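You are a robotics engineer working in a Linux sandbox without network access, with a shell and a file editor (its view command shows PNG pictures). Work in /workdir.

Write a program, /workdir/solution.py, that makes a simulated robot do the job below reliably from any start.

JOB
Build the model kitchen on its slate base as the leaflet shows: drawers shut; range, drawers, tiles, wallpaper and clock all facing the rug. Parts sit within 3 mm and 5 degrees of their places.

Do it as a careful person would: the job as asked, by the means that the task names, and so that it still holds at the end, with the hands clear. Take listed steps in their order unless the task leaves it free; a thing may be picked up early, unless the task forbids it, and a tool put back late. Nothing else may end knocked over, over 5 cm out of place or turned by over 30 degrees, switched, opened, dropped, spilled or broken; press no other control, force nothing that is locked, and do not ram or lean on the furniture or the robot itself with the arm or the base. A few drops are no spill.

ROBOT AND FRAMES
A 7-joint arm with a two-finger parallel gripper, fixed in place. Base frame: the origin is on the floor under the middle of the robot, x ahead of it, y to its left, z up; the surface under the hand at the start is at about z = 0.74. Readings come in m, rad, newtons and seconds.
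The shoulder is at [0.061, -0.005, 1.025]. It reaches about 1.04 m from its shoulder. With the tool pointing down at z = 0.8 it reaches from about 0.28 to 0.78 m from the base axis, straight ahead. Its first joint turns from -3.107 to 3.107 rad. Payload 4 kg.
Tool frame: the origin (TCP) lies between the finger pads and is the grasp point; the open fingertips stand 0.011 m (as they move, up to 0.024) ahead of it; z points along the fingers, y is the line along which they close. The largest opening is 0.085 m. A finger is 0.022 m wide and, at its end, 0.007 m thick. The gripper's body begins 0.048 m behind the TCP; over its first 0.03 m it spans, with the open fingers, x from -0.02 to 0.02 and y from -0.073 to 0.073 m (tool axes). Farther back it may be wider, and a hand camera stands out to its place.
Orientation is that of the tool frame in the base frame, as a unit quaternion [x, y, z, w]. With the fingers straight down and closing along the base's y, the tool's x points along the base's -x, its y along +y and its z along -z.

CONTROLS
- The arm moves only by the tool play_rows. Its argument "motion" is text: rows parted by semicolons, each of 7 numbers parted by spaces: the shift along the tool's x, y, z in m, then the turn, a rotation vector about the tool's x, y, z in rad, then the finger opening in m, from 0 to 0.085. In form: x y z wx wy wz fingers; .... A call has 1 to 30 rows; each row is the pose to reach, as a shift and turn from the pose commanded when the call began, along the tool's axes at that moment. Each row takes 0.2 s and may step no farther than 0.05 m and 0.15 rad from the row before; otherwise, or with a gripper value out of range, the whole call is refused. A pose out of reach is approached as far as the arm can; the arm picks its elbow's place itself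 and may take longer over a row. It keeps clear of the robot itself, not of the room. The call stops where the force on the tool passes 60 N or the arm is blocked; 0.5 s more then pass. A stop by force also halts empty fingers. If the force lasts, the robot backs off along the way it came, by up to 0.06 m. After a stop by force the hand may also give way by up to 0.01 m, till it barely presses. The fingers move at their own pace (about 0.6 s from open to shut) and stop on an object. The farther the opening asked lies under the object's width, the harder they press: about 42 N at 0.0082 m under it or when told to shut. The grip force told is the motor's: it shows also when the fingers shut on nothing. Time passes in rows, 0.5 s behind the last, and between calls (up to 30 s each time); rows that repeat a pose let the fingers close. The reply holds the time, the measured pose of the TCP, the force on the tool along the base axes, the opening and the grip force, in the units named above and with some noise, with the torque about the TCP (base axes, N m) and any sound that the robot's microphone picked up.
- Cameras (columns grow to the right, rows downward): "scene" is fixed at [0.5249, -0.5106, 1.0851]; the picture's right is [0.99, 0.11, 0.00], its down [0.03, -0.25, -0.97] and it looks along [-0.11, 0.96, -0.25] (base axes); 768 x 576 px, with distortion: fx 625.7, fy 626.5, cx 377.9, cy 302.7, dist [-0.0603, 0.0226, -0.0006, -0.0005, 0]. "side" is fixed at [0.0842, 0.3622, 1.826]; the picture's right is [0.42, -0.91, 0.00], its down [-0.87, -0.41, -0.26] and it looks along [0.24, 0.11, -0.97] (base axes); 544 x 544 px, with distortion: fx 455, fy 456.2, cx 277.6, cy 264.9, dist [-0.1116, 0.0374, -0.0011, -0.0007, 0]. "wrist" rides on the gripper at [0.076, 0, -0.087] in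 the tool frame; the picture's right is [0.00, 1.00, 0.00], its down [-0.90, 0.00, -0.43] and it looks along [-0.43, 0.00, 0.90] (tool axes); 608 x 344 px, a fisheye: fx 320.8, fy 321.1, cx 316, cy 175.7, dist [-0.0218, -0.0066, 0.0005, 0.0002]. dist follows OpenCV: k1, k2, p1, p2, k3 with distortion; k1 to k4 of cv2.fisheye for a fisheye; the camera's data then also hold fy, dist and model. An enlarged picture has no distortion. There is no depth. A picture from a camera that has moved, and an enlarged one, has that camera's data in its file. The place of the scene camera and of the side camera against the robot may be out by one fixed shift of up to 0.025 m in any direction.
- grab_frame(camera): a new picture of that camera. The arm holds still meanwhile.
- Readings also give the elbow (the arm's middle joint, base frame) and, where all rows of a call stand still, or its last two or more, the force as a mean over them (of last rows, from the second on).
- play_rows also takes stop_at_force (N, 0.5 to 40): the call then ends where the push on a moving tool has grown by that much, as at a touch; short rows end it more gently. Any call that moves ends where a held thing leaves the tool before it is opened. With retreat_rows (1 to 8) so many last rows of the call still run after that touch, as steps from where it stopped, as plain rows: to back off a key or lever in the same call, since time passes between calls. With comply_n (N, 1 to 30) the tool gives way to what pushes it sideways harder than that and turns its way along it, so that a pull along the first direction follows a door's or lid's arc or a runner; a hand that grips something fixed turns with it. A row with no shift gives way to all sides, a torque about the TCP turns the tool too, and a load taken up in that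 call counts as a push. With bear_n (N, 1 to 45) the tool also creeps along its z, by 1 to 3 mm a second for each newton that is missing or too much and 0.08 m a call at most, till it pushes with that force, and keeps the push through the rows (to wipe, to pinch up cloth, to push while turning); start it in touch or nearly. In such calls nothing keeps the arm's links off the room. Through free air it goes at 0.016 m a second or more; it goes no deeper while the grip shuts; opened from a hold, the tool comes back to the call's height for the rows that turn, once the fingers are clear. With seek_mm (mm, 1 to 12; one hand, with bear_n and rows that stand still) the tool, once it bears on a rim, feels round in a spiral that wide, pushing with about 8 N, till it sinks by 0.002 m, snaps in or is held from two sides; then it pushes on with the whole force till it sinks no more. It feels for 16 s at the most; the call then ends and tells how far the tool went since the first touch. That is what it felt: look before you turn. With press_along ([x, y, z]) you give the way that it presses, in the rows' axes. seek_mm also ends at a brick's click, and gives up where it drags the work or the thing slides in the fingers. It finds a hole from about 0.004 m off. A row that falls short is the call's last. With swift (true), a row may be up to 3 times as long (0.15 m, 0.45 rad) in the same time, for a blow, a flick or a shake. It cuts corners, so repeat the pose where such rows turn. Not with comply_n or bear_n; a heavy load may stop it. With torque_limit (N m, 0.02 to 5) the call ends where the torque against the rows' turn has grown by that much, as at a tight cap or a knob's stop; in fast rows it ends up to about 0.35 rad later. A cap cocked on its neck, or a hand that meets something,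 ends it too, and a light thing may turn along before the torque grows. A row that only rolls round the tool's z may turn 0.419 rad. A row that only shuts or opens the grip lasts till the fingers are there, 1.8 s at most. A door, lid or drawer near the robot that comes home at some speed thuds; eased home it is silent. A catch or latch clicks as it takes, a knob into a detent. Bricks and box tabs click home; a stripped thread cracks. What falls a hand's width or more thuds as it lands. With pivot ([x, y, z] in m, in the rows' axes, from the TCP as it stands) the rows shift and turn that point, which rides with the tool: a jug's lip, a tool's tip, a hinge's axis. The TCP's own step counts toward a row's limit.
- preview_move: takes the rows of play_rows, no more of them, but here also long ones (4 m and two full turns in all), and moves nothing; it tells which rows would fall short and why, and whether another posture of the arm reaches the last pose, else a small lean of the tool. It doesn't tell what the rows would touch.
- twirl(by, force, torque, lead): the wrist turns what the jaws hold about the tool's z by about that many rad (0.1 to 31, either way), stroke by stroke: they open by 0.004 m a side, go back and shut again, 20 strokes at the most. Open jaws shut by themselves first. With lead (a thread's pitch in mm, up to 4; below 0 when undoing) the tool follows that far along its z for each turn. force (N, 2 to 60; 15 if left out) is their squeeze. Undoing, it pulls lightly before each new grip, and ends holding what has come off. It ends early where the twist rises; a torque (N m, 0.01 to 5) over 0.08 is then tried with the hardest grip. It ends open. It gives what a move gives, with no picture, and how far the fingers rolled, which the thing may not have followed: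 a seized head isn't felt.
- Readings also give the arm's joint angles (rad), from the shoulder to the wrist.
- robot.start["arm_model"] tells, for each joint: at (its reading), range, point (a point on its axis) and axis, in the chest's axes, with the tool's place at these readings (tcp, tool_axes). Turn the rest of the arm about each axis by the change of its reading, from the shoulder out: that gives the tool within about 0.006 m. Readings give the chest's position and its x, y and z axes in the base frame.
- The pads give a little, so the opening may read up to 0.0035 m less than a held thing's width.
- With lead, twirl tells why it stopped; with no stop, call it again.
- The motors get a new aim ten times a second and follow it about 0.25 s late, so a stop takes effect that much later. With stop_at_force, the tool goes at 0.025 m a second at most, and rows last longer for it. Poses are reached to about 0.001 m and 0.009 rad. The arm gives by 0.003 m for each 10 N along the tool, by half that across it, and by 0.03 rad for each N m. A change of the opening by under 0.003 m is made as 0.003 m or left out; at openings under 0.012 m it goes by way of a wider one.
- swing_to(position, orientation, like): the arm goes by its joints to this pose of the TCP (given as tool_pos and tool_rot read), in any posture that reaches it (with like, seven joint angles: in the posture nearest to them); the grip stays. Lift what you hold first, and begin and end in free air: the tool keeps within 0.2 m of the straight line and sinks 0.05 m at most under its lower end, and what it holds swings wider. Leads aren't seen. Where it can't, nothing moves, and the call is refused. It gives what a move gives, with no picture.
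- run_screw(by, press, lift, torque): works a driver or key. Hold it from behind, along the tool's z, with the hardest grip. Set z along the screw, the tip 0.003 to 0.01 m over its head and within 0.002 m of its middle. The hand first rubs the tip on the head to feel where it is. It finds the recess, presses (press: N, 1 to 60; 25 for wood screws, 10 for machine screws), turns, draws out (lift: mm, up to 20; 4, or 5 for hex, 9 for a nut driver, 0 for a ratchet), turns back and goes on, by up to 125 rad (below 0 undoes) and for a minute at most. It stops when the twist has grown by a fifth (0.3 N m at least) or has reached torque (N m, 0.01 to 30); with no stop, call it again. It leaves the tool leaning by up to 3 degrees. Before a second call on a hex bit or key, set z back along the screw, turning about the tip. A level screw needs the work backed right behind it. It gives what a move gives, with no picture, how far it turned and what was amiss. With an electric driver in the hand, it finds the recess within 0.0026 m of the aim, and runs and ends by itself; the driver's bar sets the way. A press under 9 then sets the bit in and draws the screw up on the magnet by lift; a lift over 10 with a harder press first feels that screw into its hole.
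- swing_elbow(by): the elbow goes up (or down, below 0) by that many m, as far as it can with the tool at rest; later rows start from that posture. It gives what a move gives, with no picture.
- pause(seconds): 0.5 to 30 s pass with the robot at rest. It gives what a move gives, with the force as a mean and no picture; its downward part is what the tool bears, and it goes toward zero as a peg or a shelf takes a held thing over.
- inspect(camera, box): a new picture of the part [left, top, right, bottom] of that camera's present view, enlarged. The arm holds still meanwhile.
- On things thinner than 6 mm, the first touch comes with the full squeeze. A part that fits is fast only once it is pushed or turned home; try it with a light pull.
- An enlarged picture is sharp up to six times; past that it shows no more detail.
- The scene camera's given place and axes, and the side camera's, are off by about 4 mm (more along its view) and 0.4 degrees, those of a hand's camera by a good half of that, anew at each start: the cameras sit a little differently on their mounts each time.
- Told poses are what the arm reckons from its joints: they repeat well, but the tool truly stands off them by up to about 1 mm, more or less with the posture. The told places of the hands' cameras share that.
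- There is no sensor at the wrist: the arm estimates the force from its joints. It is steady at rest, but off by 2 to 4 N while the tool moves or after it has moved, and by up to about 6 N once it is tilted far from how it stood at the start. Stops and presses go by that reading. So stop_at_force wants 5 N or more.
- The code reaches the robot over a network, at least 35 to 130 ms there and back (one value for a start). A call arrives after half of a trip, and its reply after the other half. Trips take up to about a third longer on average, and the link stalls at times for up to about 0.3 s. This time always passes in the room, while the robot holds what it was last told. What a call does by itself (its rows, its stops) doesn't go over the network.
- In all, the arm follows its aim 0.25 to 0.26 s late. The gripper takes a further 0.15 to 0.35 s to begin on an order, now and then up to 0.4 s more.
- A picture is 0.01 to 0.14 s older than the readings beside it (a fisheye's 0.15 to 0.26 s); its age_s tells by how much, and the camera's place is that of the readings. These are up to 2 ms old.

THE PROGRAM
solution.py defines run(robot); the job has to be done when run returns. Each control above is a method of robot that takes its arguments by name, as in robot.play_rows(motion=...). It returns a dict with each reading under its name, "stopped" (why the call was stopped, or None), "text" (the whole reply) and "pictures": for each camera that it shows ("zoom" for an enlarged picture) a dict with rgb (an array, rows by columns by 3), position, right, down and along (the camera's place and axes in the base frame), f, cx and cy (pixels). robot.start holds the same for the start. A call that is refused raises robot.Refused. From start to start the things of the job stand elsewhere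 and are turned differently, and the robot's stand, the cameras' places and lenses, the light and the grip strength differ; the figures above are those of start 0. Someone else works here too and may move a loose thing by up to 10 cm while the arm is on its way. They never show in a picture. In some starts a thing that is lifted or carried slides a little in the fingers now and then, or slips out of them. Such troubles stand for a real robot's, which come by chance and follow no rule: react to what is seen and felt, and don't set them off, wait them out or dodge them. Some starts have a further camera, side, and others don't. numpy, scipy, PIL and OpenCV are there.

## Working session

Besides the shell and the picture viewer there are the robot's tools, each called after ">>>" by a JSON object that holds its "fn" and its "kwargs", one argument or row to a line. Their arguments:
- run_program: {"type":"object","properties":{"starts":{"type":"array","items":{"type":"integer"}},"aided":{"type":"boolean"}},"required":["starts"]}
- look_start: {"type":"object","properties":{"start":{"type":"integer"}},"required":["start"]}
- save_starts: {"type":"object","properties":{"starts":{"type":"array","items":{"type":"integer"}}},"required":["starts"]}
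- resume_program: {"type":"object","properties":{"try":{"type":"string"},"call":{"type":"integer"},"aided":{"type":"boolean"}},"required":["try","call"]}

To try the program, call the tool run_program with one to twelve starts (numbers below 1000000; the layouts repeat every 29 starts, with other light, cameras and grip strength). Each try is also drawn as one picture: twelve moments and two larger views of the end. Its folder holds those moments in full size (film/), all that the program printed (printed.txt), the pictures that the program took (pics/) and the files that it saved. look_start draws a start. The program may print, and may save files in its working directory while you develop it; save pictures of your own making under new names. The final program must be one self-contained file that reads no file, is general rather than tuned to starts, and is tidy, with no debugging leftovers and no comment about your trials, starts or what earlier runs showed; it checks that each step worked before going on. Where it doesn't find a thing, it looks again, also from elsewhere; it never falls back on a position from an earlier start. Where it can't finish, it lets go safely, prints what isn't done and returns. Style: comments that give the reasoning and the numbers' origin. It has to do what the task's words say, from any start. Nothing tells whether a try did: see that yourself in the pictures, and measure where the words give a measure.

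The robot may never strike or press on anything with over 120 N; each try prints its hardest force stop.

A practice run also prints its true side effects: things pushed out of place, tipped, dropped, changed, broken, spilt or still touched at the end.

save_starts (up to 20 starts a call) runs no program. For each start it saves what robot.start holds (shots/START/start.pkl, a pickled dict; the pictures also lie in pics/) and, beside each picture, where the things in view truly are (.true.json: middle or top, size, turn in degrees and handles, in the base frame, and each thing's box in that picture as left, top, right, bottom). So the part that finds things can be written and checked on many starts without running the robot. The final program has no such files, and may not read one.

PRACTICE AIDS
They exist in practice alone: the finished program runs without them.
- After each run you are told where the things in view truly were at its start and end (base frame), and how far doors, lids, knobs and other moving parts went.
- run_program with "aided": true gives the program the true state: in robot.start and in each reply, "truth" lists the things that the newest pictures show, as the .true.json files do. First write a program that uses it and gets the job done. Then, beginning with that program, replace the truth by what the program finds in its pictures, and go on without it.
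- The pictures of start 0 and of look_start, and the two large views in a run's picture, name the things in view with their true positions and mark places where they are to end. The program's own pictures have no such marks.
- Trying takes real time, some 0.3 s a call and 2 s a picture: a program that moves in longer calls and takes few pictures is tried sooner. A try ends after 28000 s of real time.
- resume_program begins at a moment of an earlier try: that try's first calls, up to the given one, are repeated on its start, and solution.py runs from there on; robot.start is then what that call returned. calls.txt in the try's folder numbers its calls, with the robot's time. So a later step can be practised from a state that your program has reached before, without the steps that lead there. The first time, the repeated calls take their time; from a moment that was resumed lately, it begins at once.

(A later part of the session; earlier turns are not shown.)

```bash
cd /workdir; cat src/i_hand.py
```

```text
# ---------------------------------------------------------------- taking and setting down

SQUEEZE = 9 * MM  # under a part's width; gives the hardest grip
TOUCH = 8.0  # N; the estimate of the force wanders by 4 N while the arm moves
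SEEN = 0.5  # share of its edges that must show of a thing; chance gives up to 0.45
LIFT = EZ * 0.01
GRAZE = 1.5 * MM  # the hand's shape is drawn about that much too large
NUDGING_PRESS = 2 * MM  # by which the arm is sprung: about 3.5 N
CLOSE_FIT = (2.5, 2, 1.5, 1, 0.8, 0.8)


class Lost(Trouble):
    """A thing is not where it was thought to be."""

    def __init__(self, thing, how, fallen=False):
        super().__init__(f"the {thing.kind.name} {how}")
        self.thing, self.fallen = thing, fallen


def traced(shape, T, view, others):
    """A copy of the shape with just those edges that this picture shows, exactly where it shows them.

    Fitted to a later picture, it tells how the thing has moved free of the model's own errors.
    """
    i, _, normal, offset, weight, _ = view.match(shape, T, 0.8 * MM, others)
    trace = copy.copy(shape)
    trace.p, trace.sharp, trace.planes = shape.p.copy(), np.zeros(len(shape.p), bool), []
    trace.p[i] += (normal * offset[:, None]) @ T[:3, :3]
    trace.sharp[i] = weight > 0.3
    return trace


def pad_slack(hold, shift, twist):
    """Slack (see refine) of a held thing, which can only slide and turn between the pads."""
    axis = np.abs(hold[1, :3])
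    return np.r_[shift * np.sqrt(np.maximum(1 - axis ** 2, 0)) + 0.2 * MM * axis, twist * axis + 0.002]


class Handler(Scout):
    """Takes things, carries them and sets them down, checking each step with the wrist camera."""

    def __init__(self, robot):
        super().__init__(robot)
        self.trace = None  # the held thing's edges as they were last seen
        self.reserved = []  # shapes, with their poses, that nothing may be put aside into
        self.way_back = []  # the poses by which the hand came in among the things

    def picture(self, X, half):
        view = self.arm.picture(X, half)
        if self.held:
            view.blockers.append((self.held.shape, view.tool @ self.hold))
        return view

    def view_of(self, thing, margin=0.012):
        return self.picture(thing.centre, min(thing.shape.radius + margin, 0.12))

    def fit(self, thing, views, T=None, reaches=CLOSE_FIT):
        """Measures a thing whose height is known. A panel stands in a slot, where it can lean."""
        if not views:
            raise Trouble(f"no view of the {thing.kind.name}")
        T = thing.T if T is None else T
        slack, poses = level_slack(T, 3 * MM, 0.06 * (thing.kind.turns != ROUND or abs(T[2, 2]) < 0.9)), [T]
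        if thing.kind in IN_RACK:
            slack, poses = (2 * MM, 0.5 * MM, 0, 0.01, 0, 0.005), [flat(*T[:3, 3], yaw_of(T)) @ spin(EX * lean * DEG) for lean in range(-2, 3)]
        fit = max((refine(thing.shape, U, views, reaches, slack, self.world.bodies(thing)) for U in poses), key=lambda fit: fit.share)
        log(f"  fit#{len(SAVED) - 1} {thing.kind.name} {fit.share:.2f} {fit.length / MM:.0f}", (fit.T[:3, 3] - T[:3, 3]) / MM, f"{yaw_of(fit.T @ inv(T)) / DEG:.1f}", f"lean {fit.T[2, 1] / DEG:.2f}" if thing.kind in IN_RACK else "")  # DEV
        SAVED[-1].setdefault("fits", []).append((thing.kind.name, fit.T))  # DEV
        return fit

    def marked(self, thing, T, views):
        """The share of the thing's front and back marks that show as they should at that pose."""
        share = refine(thing.kind.marks, T, views, (0.8,), level_slack(T, 0.2 * MM, 0), self.world.bodies(thing)).share
        log(f"  marks {share:.2f}") if thing.kind.turns == 1 else None  # DEV
        return share

    def study(self, thing):
        """Measures a loose thing and its neighbours from two sides, which also tells its front from its back."""
        shape, front = thing.shape, -thing.T[:3, 1] if thing.kind.turns == 1 else np.cross(EZ, unit(thing.centre - SHOULDER))
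        self.arm.tag = "study"  # DEV
        views = self.looks((around(thing.centre, shape.radius / 2), 0.17 + shape.radius, EZ + side * front, shape.radius + 0.04, [thing])
                           for side in (0.6, -0.6))
        poses = [thing.T] + [about(thing.centre, EZ * np.pi) @ thing.T] * (thing.kind.turns == 1)
        fits = [self.fit(thing, views, T, (4, 3) + CLOSE_FIT) for T in poses]
        fit = max(fits, key=lambda fit: self.marked(thing, fit.T, views) + fit.share)
        if fit.share < SEEN:
            raise Lost(thing, "has been moved")
        thing.T = fit.T
        for other in self.world.things:
            if other is not thing and other.kind in STOCK and other.place is None and np.linalg.norm(other.centre - thing.centre) < 0.11:
                fit = self.fit(other, views)
                if fit.share > 0.65 and fit.length > 5 * other.shape.radius:
                    other.T = fit.T

    def enter(self, T, **options):
        """A straight move in among the things, noted so that it can be undone."""
        self.way_back.append(self.arm.aim)
        self.move([T], **options)

    def back_out(self):
        while self.way_back:
            self.move([self.way_back.pop()], stride=0.02)

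    def reach_for(self, thing, plan):
        """Brings the open fingers round the thing, looking at it again from each step on the way."""
        G, thing.T, views = plan.grasp.G, plan.source, []
        self.arm.tag = "take"  # DEV
        self.arm.grip = plan.opening
        self.go(moved(thing.T @ G, STRAIGHT_UP[-1]))
        above = apply(thing.T, thing.shape.corners)[:, 2].max() + 8 * MM - lowest([(hand(plan.opening), thing.T @ G)])
        for height in (min(above, 0.055), 0, None):
            views.append(self.view_of(thing))
            last = self.fit(thing, views[-1:])
            if last.share < SEEN or apart(last.T, thing.T)[0] > 3 * MM:
                raise Lost(thing, "has been moved")
            thing.T = self.fit(thing, views).T
            if height is not None:
                self.enter(moved(thing.T @ G, EZ * height), **({} if height else {"stop_at_force": TOUCH}))

    def take(self, thing, plan):
        grasp = plan.grasp
        self.reach_for(thing, plan)
        self.arm.set_grip(grasp.width - SQUEEZE)
        log("  gripped", round(self.arm.opening / MM, 1), grasp.width / MM, self.arm.reply["grasp_force"], self.arm.force)  # DEV
        if not -3.5 * MM < self.arm.opening - grasp.width < 3.5 * MM + 0.04 * abs(grasp.skew):
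            raise Lost(thing, "is not in the fingers", True)
        hold = inv(aligned(grasp).G)
        if not grasp.skew:  # it still stands on the table, which fixes its height and tilt
            view = self.view_of(thing)
            fit = self.fit(thing, [view])
            if fit.share < SEEN:
                raise Lost(thing, "has tipped in the fingers", True)
            hold = inv(view.tool) @ fit.T
        self.world.things.remove(thing)
        self.held, self.hold, self.width, self.way_back, self.trace = thing, hold, grasp.width, [], None
        self.move([moved(self.arm.aim, LIFT * (1 + abs(grasp.skew)))])
        if grasp.skew:
            view = self.held_view()
            self.hold = self.seek_hold(thing.shape, view, hold, (-8, -4, 0, 4), 0.04).T
        self.trace = traced(thing.shape, view.tool @ self.hold, view, self.world.bodies())

    def held_view(self):
        shape = self.held.shape
        view = self.arm.picture(apply(self.arm.tool @ self.hold, shape.middle), min(shape.radius + 0.012, 0.12))
        if not self.holding():
            raise Trouble(f"the {self.held.kind.name} has slipped out of the fingers")
        return view

    def seek_hold(self, shape, view, hold, slides, rocking=0.0):
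        """The best fit in the tool frame, after sliding by about one of `slides` (mm) and turning either way."""
        twists = spaced(15 * DEG, min(5 * DEG, 4 * MM / shape.radius))
        tries = [moved(spin(EY * twist) @ hold, EZ * slide * MM) for slide in slides for twist in twists[np.argsort(np.abs(twists))]]
        slack, others = pad_slack(hold, 2 * MM, 0.04) + rocking * np.r_[0.02 * np.abs(hold[1, :3]), np.abs(hold[0, :3])], self.world.bodies()
        fit = max((refine(shape, view.tool @ T, [view], (2, 1.5, 1, 0.6, 0.4, 0.4), slack, others) for T in tries), key=lambda fit: fit.share)
        SAVED[-1].setdefault("fits", []).append((self.held.kind.name, fit.T))  # DEV
        return fit._replace(T=inv(view.tool) @ fit.T)

    def check_hold(self):
        """Notices whether the held thing has slid in the fingers, and by how much."""
        view = self.held_view()
        still = refine(self.trace, view.tool @ self.hold, [view], (0.4,), pad_slack(self.hold, 0.1 * MM, 0.001), self.world.bodies())
        log(f"  held#{len(SAVED) - 1} {still.share:.2f}")  # DEV
        if still.share < 0.6:
            slid = self.seek_hold(self.trace, view, self.hold, np.arange(-5, 13, 2.5))
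            if slid.share > max(still.share + 0.15, 0.6):
                D = slid.T @ inv(self.hold)  # DEV
                log(f"SLID {slid.share:.2f}", D[:3, 3] / MM, turn_of(D) / DEG)  # DEV
                self.hold = slid.T
            elif still.share < 0.45:
                self.trace, self.hold = None, moved(self.hold, EZ * 0.01)  # it may hang lower than it did
                raise Trouble(f"the {self.held.kind.name} does not show in the fingers")

    def steer(self, T, **options):
        """Moves the held thing to that pose, counting from where it is measured to be."""
        now = self.arm.tool @ self.hold
        small = apart(now, T)[1] < 0.008  # the arm would leave out such a turn
        aim = moved(self.arm.aim, T[:3, 3] - now[:3, 3]) if small else T @ inv(self.hold)
        self.mind_hand(aim)
        self.enter(aim, **options)

    def mind_hand(self, T):
        """A part that has slid in the fingers can call for a pose of the hand that was not planned for."""
        body = [(hand(self.arm.opening), T)]
        if min(lowest(body) - TABLE, self.world.clearance(body, 0)) < -GRAZE:
            raise Trouble(f"the {self.held.kind.name} sits too badly in the fingers")

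    def square_up(self, T):
        """Steers to that pose with the last half degree put right too, by turning farther off and back."""
        for _ in range(2):
            w = turn_of(inv(T) @ self.arm.tool @ self.hold) * [1, 0, 1]
            if np.linalg.norm(w) > 0.004:
                self.steer(T @ spin(unit(w) * 0.025))
            self.steer(T)

    def error(self, T):
        """How far the held thing is from that pose."""
        return (self.arm.tool @ self.hold)[:3, 3] - T[:3, 3]

    def feel_in(self, T, depth, offsets):
        """Lowers the held thing to T, `depth` under the rim of its socket; if it stands on that, it hops to the next offset.

        The arm is soft, so it presses with 15 N at most.
        """
        up = self.arm.aim
        down = moved(up, -self.error(T) - EZ * 0.5 * MM)
        self.mind_hand(moved(down, EZ * depth / 3))
        self.way_back.append(up)
        for k, offset in enumerate(offsets):
            hop = [moved(up, offsets[k - 1]), moved(up, offset)] if k else []
            self.move(hop + [moved(down, offset)], stride=0.004, pressing=True)
            self.arm.pause()
            log("  feel", offset / MM, self.error(T) @ T[:3, :3] / MM, self.arm.force)  # DEV
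            if self.error(T)[2] < depth / 2:
                return
        raise Trouble(f"the {self.held.kind.name} does not go into its place")

    def release(self, opening):
        thing, self.held = self.held, None
        thing.T = self.arm.tool @ self.hold
        self.world.things.append(thing)
        self.arm.set_grip(opening)

    def withdraw(self, thing, T):
        """Lifts the open hand off the thing, and measures on the way how that has come to rest."""
        views, self.way_back = [], []
        for height in (0.035, 0.05):
            self.move([moved(self.arm.aim, EZ * height)])
            views.append(self.view_of(thing))
        fit = self.fit(thing, views, T, (4, 3) + CLOSE_FIT)
        if fit.share < SEEN:
            raise Lost(thing, "did not stay where it was put", True)
        thing.T = fit.T

    def set_down(self, T, opening):
        thing = self.held
        self.arm.tag = "stage"  # DEV
        self.go(moved(T @ inv(self.hold), EZ * 0.025))
        for height in (0.012, 0.005):
            self.check_hold()
            self.steer(moved(T, EZ * height))
        self.steer(T, pressing=True, stride=0.005)
        self.arm.pause()
        log("  lowered", self.error(T) / MM, self.arm.force)  # DEV
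        self.release(opening)
        self.withdraw(thing, T)

    def let_down(self, T):
        """Lowers the hand from that pose until it, or what it holds, touches the table, and lets go."""
        thing, opening = self.held, min(self.arm.opening + 0.012, WIDE_OPEN)
        log("let down", thing.kind.name)  # DEV
        self.go(T)
        down = lowest([(hand(opening), T), (hand(self.arm.opening), T)]) - TABLE - TIP_CLEARANCE
        self.arm.follow([moved(T, EZ * -down)], 0.002, stop_at_force=TOUCH)
        self.release(opening)
        self.way_back = []
        self.move([moved(self.arm.aim, EZ * 0.06)])
        raise Lost(thing, "has been let down as it hung", True)

    def free_spots(self, thing, rest):
        """Places on the table with room for the thing, the roomiest and handiest first; its front faces the robot."""
        found = []
        for x, y in itertools.product(np.arange(-0.4, 0.4, 0.02), np.arange(-0.16, 0.2, 0.02)):
            X = apply(self.base.T, (x, y, -BASE_HEIGHT))
            T = flat(*X, polar(pose(X))[0] - np.pi / 2) @ rest
            if self.world.inland(apply(T, thing.shape.corners)).min() > 0:
                room = self.world.clearance([(thing.shape, T)], 0.04, [thing])
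                if room > 8 * MM and all(gap(thing.shape, T, *body, 0.02) >= 0.02 for body in self.reserved):
                    room += 0.4 * gap(thing.shape, T, *self.base.body, 0.08)  # the hand works round the base
                    found.append((abs(polar(T)[1] - 0.52) + 0.2 * np.linalg.norm(X - thing.centre) - 10 * room, T))
        spots = []
        for _, T in sorted(found, key=lambda entry: entry[0]):
            if len(spots) < 5 and all(apart(T, other)[0] > 0.05 for other in spots):
                spots.append(T)
        return spots

    def nudge(self, thing):
        """Drags a thing that leaves the fingers no room into the open, by pressing their shut tips on its top."""
        def room(shift, rise, limit):
            return self.world.clearance([(thing.shape, moved(thing.T, shift + EZ * rise))], limit, [thing])

        shifts = [turn(EZ * a) @ EX * 0.035 for a in self.world.random.uniform(0, 1) + np.arange(12) * np.pi / 6]
        blocked = min(room(0, 3 * MM, 3 * MM), 0) - 1.5 * MM
        shifts = [shift for shift in shifts if all(room(s * shift, 3 * MM, 3 * MM) > blocked for s in (0.2, 0.4, 0.7, 1))]
        shifts.sort(key=lambda shift: -room(shift / 2, 0.015, 0.015) - room(shift, 0.015, 0.015) - min(self.world.inland(thing.centre + shift), 0.05))
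        top = np.r_[thing.centre[:2], apply(thing.T, thing.shape.corners)[:, 2].max() + 6 * MM]
        for shift, k in itertools.product(shifts[:4], np.argsort(np.hypot(GAZES[:, 3], GAZES[:, 4]))[:700]):
            R = turn(EZ * polar(thing.T)[0]) @ GAZE_AXES[k]
            T = pose(top - R[:, 2] * fingertip(0), R)
            if joints(T) is None or self.world.clearance([(hand(0), T)], 3 * MM, [thing]) < 2 * MM:
                continue
            while (space := gap(hand(0), T, *thing.body, 0.01)) > 0.2 * MM and lowest([(hand(0), T)]) > TABLE:
                T = moved(T, EZ * -space)
            T = moved(T, EZ * -NUDGING_PRESS)
            way = [moved(T, d) for d in (EZ * 0.05, EZ * 0.015, 0, shift / 2, shift, shift + EZ * 0.05)]
            hands = [(hand(0), U) for U in way]
            if all(joints(U) is not None for U in way) and lowest(hands) > TABLE + MM and self.world.clearance(hands, 2 * MM, [thing]) > 1.2 * MM:
                log("nudge", thing.kind.name, shift / MM, R[:, 2])  # DEV
                self.arm.grip = 0.0
                self.go(way[0])
                self.move(way[1:2])
                self.move(way[2:5], stride=0.004, pressing=True)
                self.move(way[5:])
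                thing.T = moved(thing.T, shift)
                raise Lost(thing, "has been nudged", True)
        raise Trouble(f"no way to take the {thing.kind.name}")

    def put_aside(self):
        """Sets the held thing down on the table: the right way up if that can be done, else as it hangs in the fingers."""
        thing, grasp = self.held, Grasp(0, inv(self.hold), None, self.arm.opening, (), 0)
        thing.T, yaws = self.arm.tool @ self.hold, np.array([0, 1, -1, 2, -2, 3, -3, 4]) * np.pi / 4
        rest = max(thing.kind.rests, key=lambda rest: rest[2, :3] @ thing.T[2, :3] + 0.5 * rest[2, 2])
        spots = self.free_spots(thing, rest)
        for spot in spots if self.trace else ():
            poses = [about(spot[:3, 3], EZ * yaw) @ spot for yaw in yaws]
            poses = [T for T in poses if self.world.clearance([(thing.shape, T)], 0.01) > 5 * MM]
            _, T, opening = easiest(self.world, thing, poses, grasp, grasp.width + np.array([0.012, 0.006]), STRAIGHT_UP)
            if T is not None:
                return self.set_down(T, opening)
        for yaw, spot in itertools.product(yaws, spots):
            T = about(spot[:3, 3], EZ * yaw) @ moved(self.arm.tool, spot[:3, 3] - thing.centre)
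            T = moved(T, EZ * (TABLE - lowest(self.load_at(T))))
            bodies = [body for rise in (0, 0.03, 0.06) for body in self.load_at(moved(T, EZ * rise))]
            if strain(T) + strain(moved(T, EZ * 0.06)) < np.inf and self.world.clearance(bodies, 0.012) > 0.01:
                return self.let_down(moved(T, EZ * 0.02))
        raise Trouble(f"no room to set the {thing.kind.name} down")
```

```bash
cd /workdir; cat src/j_build.py
```

```text
# ---------------------------------------------------------------- the leaflet's steps

class Place(NamedTuple):
    kind: Kind
    T: np.ndarray  # in the base's frame
    on: object  # the number of the place that it rests on; None for the base
    sink: float  # how far pegs or a slot take it in


def leaflet_places():
    places = []

    def add(kind, on, x, y, z, sink):
        places.append(Place(kind, (np.eye(4) if on is None else places[on].T) @ flat(x * MM, y * MM, z * MM), on, sink * MM))
        return len(places) - 1

    carcasses = [add(CARCASS, None, x, PEG_ROW + 2.3, 0, 7) for x in (-97, 97)]
    for carcass, shelf in itertools.product(carcasses, (9.1, 28.6, 48.1)):
        add(DRAWER, carcass, 0, -4, shelf, 43)
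    for carcass in carcasses:
        add(WORKTOP, carcass, 0, -2.3, 68.6, 4.4)
    stove = add(RANGE, None, 0, PEG_ROW, 0, 7)
    for kind, x in ((SCONES, -42), (LID, 6.2), (LID, 45.2)):
        add(kind, stove, x, 0.2, 71.5, 5.3)
    tiles = add(TILES, None, 0, TILE_SLOT, -16, 16)
    mantel = add(MANTEL, tiles, 0, 0, 122, 8)
    for kind, x, sink in ((PLANT, -64.9, 5.4), (VASE, -19.7, 5.4), (CLOCK, 60.2, 4.9)):
        add(kind, mantel, x, 0, 17.3, sink)
    add(WALL, None, 0, WALL_SLOT, -16, 16)
    return places


PLACES = leaflet_places()
NEAR_ENOUGH = 2.4 * MM, 4 * DEG  # the job allows 3 mm and 5 degrees; the rest is for the error of measuring
PEG_PLAY = 0.3 * MM  # the holes are 0.5 mm wider than the pegs on each side
DRAWER_PLAY = 1.3 * MM  # between a drawer's sides and the shelf above
PEG_TRIES = np.vstack([np.zeros((1, 3)), lathe([(1.4 * MM, 0)], sides=6)[[0, 3, 1, 4, 2, 5]]])  # a peg's point finds a hole 1.3 mm off
PUSHING_TILT, PUSHING_GAP = 30 * DEG, 0.02  # the fingertips lead, and push at two points


class Fitter(Handler):
    """Puts parts on their pegs and drawers into their carcasses."""

    def part_at(self, number):
        return self.base if number is None else next((thing for thing in self.world.things if thing.place == number), None)

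    def target(self, place):
        """Where the part is to go: with what it rests on, but using the pegs' play so that errors do not add up."""
        ideal = self.base.T @ place.T
        if place.on is None:
            return ideal
        actual = self.part_at(place.on).T @ inv(PLACES[place.on].T) @ place.T
        return moved(actual, np.clip((ideal - actual)[:3, 3] / 2, -PEG_PLAY, PEG_PLAY) * [1, 1, 0] * (place.kind is not DRAWER))

    def shift(self, thing, T):
        """Notes a new pose of a thing, and of all that is built on it."""
        for number, place in enumerate(PLACES):
            if self.part_at(number) and self.part_at(place.on) is thing:
                self.shift(self.part_at(number), T @ inv(thing.T) @ self.part_at(number).T)
        thing.T = T

    def built(self):
        return [self.part_at(number) for number in range(len(PLACES)) if self.part_at(number)]

    def fit_model(self, views):
        built = self.built()
        riders = [(thing.shape, inv(self.base.T) @ thing.T) for thing in built if thing.kind not in (DRAWER, CARCASS)]
        others = self.world.bodies(self.base, *(thing for thing in built if thing.kind not in (DRAWER, CARCASS)))
        fit = refine(BASE.shape, self.base.T, views, CLOSE_FIT, level_slack(self.base.T, 2 * MM, 0.01), others, riders)
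        log(f"  model#{len(SAVED) - 1} {fit.share:.2f} {fit.length / MM:.0f}", (fit.T[:3, 3] - self.base.T[:3, 3]) / MM, f"{yaw_of(fit.T @ inv(self.base.T)) / DEG:.1f}")  # DEV
        return fit

    def loose(self, *kinds):
        return [thing for thing in self.world.things if thing.kind in kinds and thing.place is None]

    def on_base(self, thing):
        return cv2.intersectConvexConvex(*(footprint(apply(T, shape.corners)) for shape, T in (thing.body, self.base.body)))[0] > 0

    def plan_for(self, thing, source, place, world=None):
        target, ups, world = self.target(place), [source[2, :3], EZ], world or self.world
        if place.kind is not DRAWER:
            return plan_move(world, thing, source, target, grasps(thing.kind, ups))
        # The camera has to be over the drawer's back, or else the drawer hides the carcass from it.
        out, options = -target[:3, 1], [grasp for grasp in grasps(DRAWER, ups, pinches=PINCHES[DRAWER][:1]) if grasp.G[1, 0] > 0]
        for depth in (0.029, 0.023):  # the hand lets go of it half way in
            way = np.vstack([np.outer(np.linspace(0, depth + 0.012, 4), out), STRAIGHT_UP[1:] + out * (depth + 0.012)])
            plan = plan_move(world, thing, source, moved(target, out * (place.sink - depth)), options, way)
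            if plan:
                return plan
        return None

    def plan_stage(self, thing, place):
        """A move to a free spot that leaves the thing as nearly upright as can be, and handy for the next move."""
        kind, up = thing.kind, thing.T[2, :3]

        def handy(T):
            if T[2, 2] > 0.9:
                return place is None or self.plan_for(thing, T, place)
            rests = [rest for rest in kind.rests if rest[2, 2] > T[2, 2] + 0.5]
            return any(feasible(self.world, thing, T, grasps(kind, [T[2, :3], rest[2, :3]])) for rest in rests)

        for skews in ((0,), SKEWS):
            for rest in [rest for rest in kind.rests if rest[2, 2] > up[2] - 0.3]:
                options = feasible(self.world, thing, thing.T, grasps(kind, [up, rest[2, :3]], skews))
                spots = self.free_spots(thing, rest) if options else []
                for yaw, spot in itertools.product(np.array([0, 1, -1, 2, -2, 3, -3, 4]) * np.pi / 4, spots):
                    T = pose(spot[:3, 3], turn(EZ * yaw) @ spot[:3, :3])
                    plan = plan_move(self.world, thing, thing.T, T, options)
                    if plan and handy(plan.target):
                        return plan
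        return None

    def stage(self, thing, place=None):
        """Moves a loose part to a better spot; tells whether there was a way to."""
        plan = self.plan_stage(thing, place)
        if plan:
            log("stage", thing.kind.name, round(plan.cost, 2), plan.grasp.G[:3, 2], round(plan.grasp.skew / DEG), plan.source[2, :3], plan.target[2, :3])  # DEV
            self.take(thing, plan)
            self.set_down(plan.target, plan.release)
        return bool(plan)

    def approach(self, place, seat, shifts):
        """Brings the held part to these shifts from its seat, measuring from each where its support is."""
        support, views = self.part_at(place.on), []
        self.go(moved(self.target(place) @ seat @ inv(self.hold), shifts[0]))
        for k, shift in enumerate(shifts):
            if k:
                self.steer(moved(self.target(place) @ seat, shift))
            self.check_hold()
            X = support.centre if support.shape.radius < 0.06 else self.target(place)[:3, 3]
            views.append(self.picture(X, min(support.shape.radius + 0.012, 0.1)))
            # The range's dark top hardly shows against the slate, so there the model is measured as a whole.
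            anchor, fit = (self.base, self.fit_model(views)) if support.kind is RANGE else (support, self.fit(support, views))
            if fit.share < SEEN:
                raise Lost(anchor, "is not in its place", True)
            self.shift(anchor, fit.T)

    def seat(self, place, plan):
        thing, seat = self.held, inv(self.target(place)) @ plan.target
        self.arm.tag = "seat"  # DEV
        self.approach(place, seat, np.outer(place.sink + np.array([0.025, 0.01, 0.004]), EZ))
        target = self.target(place) @ seat
        self.feel_in(target, place.sink, PEG_TRIES)
        self.release(plan.release)
        self.withdraw(thing, target)
        thing.T = thing.T @ inv(seat)
        if apart(thing.T, self.target(place))[0] > NEAR_ENOUGH[0]:
            raise Lost(thing, "stands beside its place", True)

    def slide_in(self, place, plan):
        drawer, carcass, out = self.held, self.part_at(place.on), -self.target(place)[:3, 1]
        depth = place.sink - apart(self.target(place), plan.target)[0]
        mouth = flat(0, -place.sink, DRAWER_PLAY / 2)
        self.arm.tag = "drawer"  # DEV
        self.approach(place, mouth, [out * 0.012 + EZ * 0.04, out * 0.012 + EZ * 0.015, out * 0.005])
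        # A carcass tips too easily for the arm to feel it, so the camera watches it after each short step.
        for inside in (0.003, 0.009, depth):
            T = self.target(place) @ mouth @ flat(0, inside, 0)
            self.steer(T, stride=0.004, stop_at_force=TOUCH)
            fit = self.fit(carcass, [self.view_of(carcass)])
            log("  inside", round(inside, 3), self.error(T) @ T[:3, :3] / MM, self.arm.force)  # DEV
            if fit.share < SEEN or apart(fit.T, carcass.T)[0] > 1.2 * MM or self.error(T) @ out > 1.5 * MM:
                raise Trouble("the drawer caught on the carcass")
        self.release(plan.release)
        self.way_back = []
        self.move([moved(self.arm.aim, out * 0.025)])
        self.push_shut(drawer, place)

    def push_shut(self, drawer, place):
        carcass, shut = self.part_at(place.on), self.target(place)
        out, z = -shut[:3, 1], turn(EX * PUSHING_TILT) @ -EZ
        R = shut[:3, :3] @ np.c_[np.cross(EX, z), EX, z]
        R = max((R, R @ turn(EZ * np.pi)), key=lambda R: R[:, 1] @ self.arm.aim[:3, 1])
        corner = fingertip(PUSHING_GAP) * R[:, 2] + PAD_WIDTH / 2 * R[:, 0] * np.sign(R[2, 0])
        front = np.array([0, DRAWER.shape.lo[1], DRAWER.shape.middle[2]])
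        self.arm.grip = PUSHING_GAP
        self.move([pose(apply(drawer.T, front) + out * 0.012 - corner, R)])
        if self.fit(drawer, [self.view_of(carcass, 0.03)]).share < SEEN:
            raise Lost(drawer, "has not stayed in the carcass", True)
        # The last 6 mm go by position: the base would slide at 6 N, before a stop could take effect.
        self.enter(pose(apply(shut, front) + out * 0.006 - corner, R), stride=0.005, stop_at_force=TOUCH)
        self.enter(pose(apply(shut, front) - out * 0.3 * MM - corner, R), stride=0.002, pressing=True)
        self.arm.pause()
        log("  pushed", apply(inv(shut), self.arm.tool[:3, 3] + corner) / MM - front / MM, self.arm.force)  # DEV
        drawer.T, views, self.way_back = shut, [], []
        for shift in (out * 0.015, out * 0.015 + EZ * 0.06):
            self.move([moved(self.arm.aim, shift)])
            views.append(self.view_of(carcass))
        self.shift(carcass, self.fit(carcass, views).T)
        drawer.T = self.fit(drawer, views).T
```

```bash
cd /workdir; cat src/k_panel.py
```

```text
# ---------------------------------------------------------------- the two panels

RACK_SLOT_DEPTH, RACK_SLOT_WIDTH = 18.5 * MM, 8 * MM
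# The camera is 76 mm off the pads. Gripped this near to its end, a panel shows it that end down to the foot.
FROM_END, NIP = 58 * MM, 5.5 * MM
SLOT_TRIES = np.array([0, 0.4, -0.4, 0.8, -0.8, 1.3, -1.3]) * MM  # a slot is 0.6 mm wider than its panel
PANEL_ROOM = 9 * MM  # by which the fingers open wider than a panel


def panel_grasp(kind, side, depth, skew=0.0):
    """The tool's pose on a panel's top edge, near the end on that side, and the gap that the panel fills.

    Fingers that lean forward by `skew` touch it with just the front pad's tip and along the back of its top.
    """
    length, half, height = kind.shape.hi
    lean, width = turn(EX * skew), 2 * half * np.cos(skew) + depth * np.sin(skew)
    tip = np.array([side * (length - FROM_END), -half, height - depth]) + lean @ EY * width / 2
    R = lean @ np.c_[side * EX, -side * EY, -EZ]
    return pose(tip - R[:, 2] * fingertip(width), R), width


def nip_depth(kind, skew):
    """The depth at which the back pad overlaps the panel by NIP."""
    return (NIP + 2 * kind.shape.hi[1] * np.sin(skew)) / np.cos(skew)


class PanelFitter(Fitter):
    """Draws the panels from their rack and sets them into the base."""

    def fits_hand(self, poses, opening, *but):
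        return all(joints(T) is not None for T in poses) and self.world.clearance([(hand(opening), T) for T in poses], 0.004, but) > 2.5 * MM

    def fit_racked(self, panel, views, reaches=CLOSE_FIT):
        """Measures the rack and a panel in it, which may lean either way in its slot."""
        rack = self.world.all(RACK)[0]
        fit = self.fit(rack, views, reaches=reaches)
        if fit.share > SEEN and fit.length > 0.15:
            panel.T, rack.T = fit.T @ inv(rack.T) @ panel.T, fit.T
        fit = self.fit(panel, views, reaches=reaches)
        if fit.share < SEEN:
            raise Lost(panel, "has been moved")
        panel.T = fit.T

    def study_rack(self, panel):
        self.arm.grip = WIDE_OPEN
        X = apply(panel.T, 0.6 * panel.shape.hi * EZ)
        views = self.looks((around(X, 0.04), 0.33, EZ + panel.T[:3, :3] @ (side, -0.9, 0), 0.17, [panel]) for side in (-0.5, 0.5))
        self.fit_racked(panel, views, (8, 6, 5, 4, 3) + CLOSE_FIT)

    def end_view(self):
        """A picture of the held panel's end, from its top to its foot."""
        length, _, height = self.held.shape.hi
        return self.arm.picture(apply(self.arm.tool @ self.hold, (np.sign(self.hold[0, 0]) * (length - 0.015), 0, 0.75 * height)), 0.04)

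    def grip_point(self):
        """The point of the held panel in the middle of what the pads cover."""
        tip = apply(inv(self.hold), EZ * fingertip(self.arm.opening))
        return np.array([tip[0], 0, (tip[2] + self.held.shape.hi[2]) / 2])

    def measure_panel(self, leans=(0,)):
        """Finds the held panel's pose in the fingers; tells whether it has moved between the pads.

        Edge-on, only its top and its near end show. Their long edges give its pose across the pads, and the
        short one at its foot tells how far its weight has swung it. How far it has slid takes a touch to tell.
        """
        view = self.end_view()
        if not self.holding():
            raise Trouble(f"the {self.held.kind.name} has slipped out of the fingers")
        grip = pose(self.grip_point())
        shape, side, before = transformed(self.held.shape, inv(grip)), np.sign(self.hold[0, 0]), view.tool @ self.hold @ grip
        top, end = shape.p[:, 2] > shape.hi[2] - 0.1 * MM, side * shape.p[:, 0] > (side * shape.corners[:, 0]).max() - 0.1 * MM
        foot = shape.weighted(np.where(end & (shape.p[:, 2] < shape.lo[2] + 0.1 * MM), 4, end & ~top))
        across = np.array([0, (0.3 + 0.7 * (len(leans) > 1)) * MM, 0, 0.02, 0, 0.005])
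        shape = shape.weighted(1 * (top != end))
        T = max((refine(shape, before @ spin(EX * lean * DEG), [view], (2.5, 1.2, 0.7), across) for lean in leans), key=lambda fit: fit.evidence).T
        twists = np.arange(-5, 13, 0.2)
        fits = [refine(foot, T @ spin(EY * -side * twist * DEG), [view], (0.7,), np.zeros(6)) for twist in twists]
        T = fits[np.argmax([fit.evidence / MM - 0.5 * abs(twist) for fit, twist in zip(fits, twists)])].T
        fit = refine(shape, refine(foot, T, [view], (0.7, 0.5), (0, 0, 0, 0, 0.003, 0)).T, [view], (0.7, 0.5, 0.5), across)
        D = inv(before) @ fit.T
        log(f"  panel#{len(SAVED) - 1} {fit.share:.2f} {fit.length / MM:.0f}", D[:3, 3] / MM, turn_of(D) / DEG, round(self.arm.opening / MM, 1))  # DEV
        SAVED[-1].setdefault("fits", []).append((self.held.kind.name, fit.T @ inv(grip)))  # DEV
        if fit.share < SEEN:
            raise Trouble(f"the {self.held.kind.name} does not show in the fingers")
        self.hold = inv(view.tool) @ fit.T @ inv(grip)
        return abs(turn_of(D)[1]) > 0.8 * DEG

    def touch_down(self, T):
        """Presses the held panel onto what it stands on at that pose, which tells how deep in the fingers it is.

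        Returns whether the arm was held up; in a weak grip the panel may slide up the fingers instead.
        """
        for _ in range(4):
            self.way_back.append(self.arm.aim)
            stopped = not self.arm.follow([moved(self.arm.aim, -self.error(T) - EZ * 3.5 * MM)], 0.004, True, stop_at_force=1.5 * TOUCH)
            self.arm.pause()
            above = self.error(T)[2]
            log("  touched", self.error(T) / MM, self.arm.force)  # DEV
            self.hold = self.hold @ pose(EZ * -above)
            if stopped or above > -2.5 * MM:
                return True
        return False

    def reach_round(self, panel, G, opening):
        """Brings the open fingers round the racked panel, along their own direction, and looks again on the way."""
        self.arm.grip, views = opening, []
        self.go(panel.T @ G @ pose(EZ * -0.06))
        for back in (0.035, 0.0):
            views.append(self.picture(apply(panel.T, G[:3, 3] + 0.03 * (G[:3, 0] - EZ)), 0.07))
            self.fit_racked(panel, views)
            self.enter(panel.T @ G @ pose(EZ * -back), **({} if back else {"stop_at_force": TOUCH}))

    def grip_panel(self, panel, G, width, squeeze):
        self.arm.set_grip(width - squeeze)
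        self.arm.pause()
        log("  gripped", round(self.arm.opening / MM, 1), width / MM, self.arm.reply["grasp_force"], self.arm.force)  # DEV
        if self.arm.opening < width - 2.5 * MM:
            raise Lost(panel, "is not in the fingers")
        self.world.things.remove(panel)
        self.held, self.hold, self.width, self.way_back = panel, inv(G), 2 * panel.shape.hi[1], []

    def draw(self, upright):
        """Lifts the held panel out of its slot. It would wedge there, and take the rack along, if it leant by over 2 degrees."""
        top = self.held.shape.hi * [0, 0, 1]
        shift = apply(upright, top) - apply(self.arm.aim @ self.hold, top)
        self.move([moved(self.arm.aim, shift + EZ * z) for z in (0.002, RACK_SLOT_DEPTH + 0.005)], stride=0.004)

    def stand_out(self, panel, upright, side, depth):
        """Gets a panel into a deep grip that fingers parallel to it cannot get to in the rack.

        Leaning fingers twist it the more the deeper they grip. So they only nip its edge, and draw it up
        and forward until it leans in the mouth of its slot. That holds its foot while they slide down it.
        """
        kind, half = panel.kind, panel.shape.hi[1]

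        def notched(lean, inside=1.0, short=0.0):
            """Leaning over the slot's front rim, that far into the slot, or `short` of as far as it then goes."""
            inside = min(inside, (RACK_SLOT_WIDTH - 2 * half * np.cos(lean)) / np.sin(lean) - short)
            return upright @ pose((0, -RACK_SLOT_WIDTH / 2, RACK_SLOT_DEPTH), turn(EX * lean)) @ pose((0, half, -inside))

        def nip_fits(skew):
            G, width = panel_grasp(kind, side, nip_depth(kind, skew), skew)
            return self.fits_hand([panel.T @ G @ pose(EZ * -0.06), panel.T @ G, moved(upright @ G, EZ * 0.015)], width + PANEL_ROOM, panel)

        def slide_fits(lean):
            poses = [moved(notched(lean) @ panel_grasp(kind, side, d)[0], EZ * z) for d in (NIP, depth) for z in (0, 0.015)]
            return self.fits_hand(poses, 2 * half + PANEL_ROOM, panel)

        skew = next(filter(nip_fits, np.arange(6, 45) * DEG), None)
        freed = next(filter(slide_fits, np.arange(18, 26) * DEG), None)  # at less the tile panel would slip back down
        if skew is None or freed is None:
            raise Trouble(f"no way to take the {kind.name}")
        lean = freed + 2 * DEG
        log("  nip", side, skew / DEG, lean / DEG)  # DEV
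        G, width = panel_grasp(kind, side, nip_depth(kind, skew), skew)
        self.reach_round(panel, G, width + PANEL_ROOM)
        self.grip_panel(panel, G, width, width - 2 * half + 3 * MM)
        tilt = 0.0
        for stage in ([(1 * DEG, 17 * MM), (2 * DEG, 10 * MM), (3.5 * DEG, 6 * MM)], [(lean / 2, 4.5 * MM), (lean, 4.5 * MM)]):
            way = []
            for angle, inside in stage:
                # The nip is a hinge, and the fingers come parallel to the panel as that leans.
                self.hold = self.hold @ about(self.grip_point(), EX * skew * (angle - tilt) / lean)
                way.append(notched(angle, inside, MM) @ inv(self.hold))
                tilt = angle
            self.move(way, stride=0.005, pressing=True)
            self.measure_panel((-1.5, 0, 1.5))
            log("  notch", self.error(notched(angle, inside, MM)) @ upright[:3, :3] / MM, turn_of(inv(notched(angle)) @ self.arm.tool @ self.hold) / DEG, self.arm.force)  # DEV
        self.touch_down(notched(lean))
        snap(self, kind.name[:4] + "a", upright[:3, 3] + EZ * 0.08)  # DEV
        self.release(2 * half + PANEL_ROOM)
        G, width = panel_grasp(kind, side, depth)
        self.move([notched(lean) @ G], stride=0.008)
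        snap(self, kind.name[:4] + "b", upright[:3, 3] + EZ * 0.08)  # DEV
        self.grip_panel(panel, G, width, SQUEEZE)
        self.move([notched(freed, 4 * MM) @ G, moved(notched(freed) @ G, EZ * 0.015)], stride=0.004, pressing=True)
        self.measure_panel()
        snap(self, kind.name[:4] + "c", upright[:3, 3] + EZ * 0.08)  # DEV

    def fetch_panel(self, place):
        kind, rack, target = place.kind, self.world.all(RACK)[0], self.target(place)
        panel = self.world.all(kind)[0]
        self.arm.tag = "panel"  # DEV
        self.study_rack(panel)
        upright = rack.T @ pose((inv(rack.T) @ panel.T)[0, 3] * EX + IN_RACK[kind][:3, 3])
        # The end nearer to the robot first; the deeper the grip, the more it can slide before the panel is lost.
        sides = sorted((1, -1), key=lambda side: polar(moved(upright, side * 0.05 * upright[:3, 0]))[1])
        for side, depth in itertools.product(sides, np.arange(32, 15, -4) * MM):
            G, width = panel_grasp(kind, side, depth)
            if self.fits_hand([target @ G, moved(target @ G, EZ * 0.05)], width + PANEL_ROOM, panel):
                break
        else:
            raise Trouble(f"no way to set the {kind.name} in")
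        log("plan", kind.name, side, depth)  # DEV
        if self.fits_hand([panel.T @ G, moved(panel.T @ G, EZ * 0.06)], width + PANEL_ROOM, panel):
            self.reach_round(panel, G, width + PANEL_ROOM)
            self.grip_panel(panel, G, width, SQUEEZE)
            self.measure_panel()
            self.draw(upright)
        else:
            self.stand_out(panel, upright, side, depth)
        return panel

    def rack_group(self):
        rack = self.world.all(RACK)[0]
        return [rack] + [panel for panel in self.loose(*IN_RACK) if panel.T[2, 2] > 0.9]

    def swing(self, side, angle):
        """How the rack moves when that end of it is pulled forward: friction holds a point 40 mm beyond its middle."""
        return about(apply(self.world.all(RACK)[0].T, (-side * 0.04, 0.021, 0)), EZ * -side * angle)

    def rack_hook(self, side, angle):
        """A way to swing the rack: with the fingers round an end of the wall, low down, where that juts out of it."""
        group, wall, length = self.rack_group(), self.world.all(WALL)[0], WALL.shape.hi[0] / MM
        ends = [(EY, box(side * (length - 14), side * length, -3.5, 3.5, z - 7, z + 7)) for z in (40, 55, 70)]
        for grasp in grasps(WALL, [EZ], SKEWS[4:-4], ends):
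            T, opening = wall.T @ grasp.G, grasp.openings[0]
            way = [self.swing(side, s * angle) @ T for s in (0.33, 0.67, 1)]
            if self.fits_hand([T @ pose(EZ * -0.06), T], opening, wall) and gap(hand(opening), T, *wall.body, 3 * MM) >= 3 * MM:
                if self.fits_hand(way + [way[-1] @ pose(EZ * -0.06)], opening, *group):
                    return grasp
        return None

    def swing_rack(self, side, angle):
        wall = self.world.all(WALL)[0]
        self.arm.tag = "drag"  # DEV
        self.study_rack(wall)
        grasp = self.rack_hook(side, angle)
        if grasp is None:
            raise Trouble("no way to move the rack")
        log("swing rack", side, angle / DEG, grasp.G[:3, 3] / MM, grasp.G[:3, 2], grasp.skew / DEG)  # DEV
        self.reach_round(wall, grasp.G, grasp.openings[0])
        self.arm.set_grip(grasp.openings[1] - 3 * MM)
        D, self.way_back = self.swing(side, angle), []
        self.move([self.swing(side, s * angle) @ self.arm.aim for s in (0.33, 0.67, 1)], stride=0.005, pressing=True, stop_at_force=2 * TOUCH)
        log("  swung", self.arm.force)  # DEV
        snap(self, f"drag{len(SAVED)}", wall.T[:3, 3] + EZ * 0.08)  # DEV
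        for thing in self.rack_group():
            thing.T = D @ thing.T
        self.arm.set_grip(grasp.openings[0])
        self.move([self.arm.aim @ pose(EZ * -0.06)])
        self.arm.grip = WIDE_OPEN
        self.find_group(self.rack_group())
        self.study_rack(wall)

    def slanted(self, place, corner, depth, along, slant=1.0):
        """The pose of a long part whose corner is `depth` into the slot and `along` it, and whose other end is 6 mm higher."""
        side = np.sign(corner[0])
        return self.target(place) @ flat(side * along, 0, place.sink - depth) @ about(corner, EY * slant * 3 * MM / corner[0])

    def ease_in(self, place, corner, along):
        """Sets a long part in, one corner first and clear of the slot's end. It slides to that end, and the slot guides the rest."""
        thing, last = self.held, self.slanted(place, corner, 4 * MM, along)
        self.feel_in(last, 4 * MM, np.outer(SLOT_TRIES, last[:3, 1]))
        end = -0.6 * MM * np.sign(along)
        for depth, along, slant in ((4 * MM, end, 1), (7 * MM, end, 0.7), (place.sink, 0, 0)):
            T = self.slanted(place, corner, depth, along, slant)
            self.enter(T @ inv(last) @ self.arm.aim, stride=0.002, pressing=True)
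            self.arm.pause()
            log("  ease", round(depth / MM), self.error(T) @ T[:3, :3] / MM, turn_of(inv(T) @ self.arm.tool @ self.hold) / DEG, self.arm.force)  # DEV
            if self.error(T)[2] > 1.5 * MM + 0.15 * depth:
                snap(self, thing.kind.name[:4] + "stuck", T[:3, 3] + EZ * 0.05)  # DEV
                raise Trouble(f"the {thing.kind.name} stuck on its way in")
            last = T
        width = self.arm.opening
        self.release(width + PANEL_ROOM)
        self.withdraw(thing, self.target(place))
        snap(self, thing.kind.name[:4], self.base.T[:3, 3] + EZ * 0.08)  # DEV

    def slot_in(self, place):
        """Sets a panel into the base. The picture shows its corner and the slot side by side."""
        corner, views, along = np.sign(self.hold[0, 0]) * self.held.shape.hi * EX, [], -3 * MM
        self.arm.tag = "slot"  # DEV
        behind = flat(0, 7.5 * MM, place.sink)  # on the strip of the base behind the slot
        self.go(moved(self.target(place) @ behind, EZ * 0.014) @ inv(self.hold))
        self.measure_panel()
        for _ in range(4):
            views.append(self.picture(apply(self.target(place), 0.7 * corner + EZ * place.sink), 0.09))
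            self.shift(self.base, self.fit(self.base, views).T)
            self.steer(moved(self.target(place) @ behind, EZ * 0.012))
            if not self.touch_down(self.target(place) @ behind):
                raise Trouble(f"the {self.held.kind.name} finds no footing")
            self.steer(moved(self.target(place) @ behind, EZ * 0.005))
            self.measure_panel()
            self.square_up(self.slanted(place, corner, -0.004, along))
            views.append(self.picture(apply(self.target(place), 0.7 * corner + EZ * place.sink), 0.09))
            self.shift(self.base, self.fit(self.base, views).T)
            if not self.measure_panel():
                self.steer(self.slanted(place, corner, -0.003, along))
                log("  corner", apply(inv(self.target(place)) @ self.arm.tool @ self.hold, corner) / MM - corner / MM, turn_of(inv(self.target(place)) @ self.arm.tool @ self.hold) / DEG)  # DEV
                return self.ease_in(place, corner, along)
            self.steer(moved(self.slanted(place, corner, -0.014, along), self.target(place)[:3, 1] * 7.5 * MM))
        raise Trouble(f"the {self.held.kind.name} keeps sliding in the fingers")

    def cap(self, place, plan):
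        """Sets the mantel on the tile panel. It hides that from above, so the panel is measured from in front."""
        self.arm.tag = "mantel"  # DEV
        corner, along = np.sign(self.hold[0, 0]) * TILES.shape.hi * EX, 2 * MM
        front = -self.target(place)[:3, 1]
        self.approach(place, np.eye(4), [EZ * (place.sink + height) + front * 0.022 for height in (0.025, 0.008)])
        self.square_up(self.slanted(place, corner, -0.006, along))
        self.check_hold()
        self.steer(self.slanted(place, corner, -0.003, along))
        self.ease_in(place, corner, along)
```

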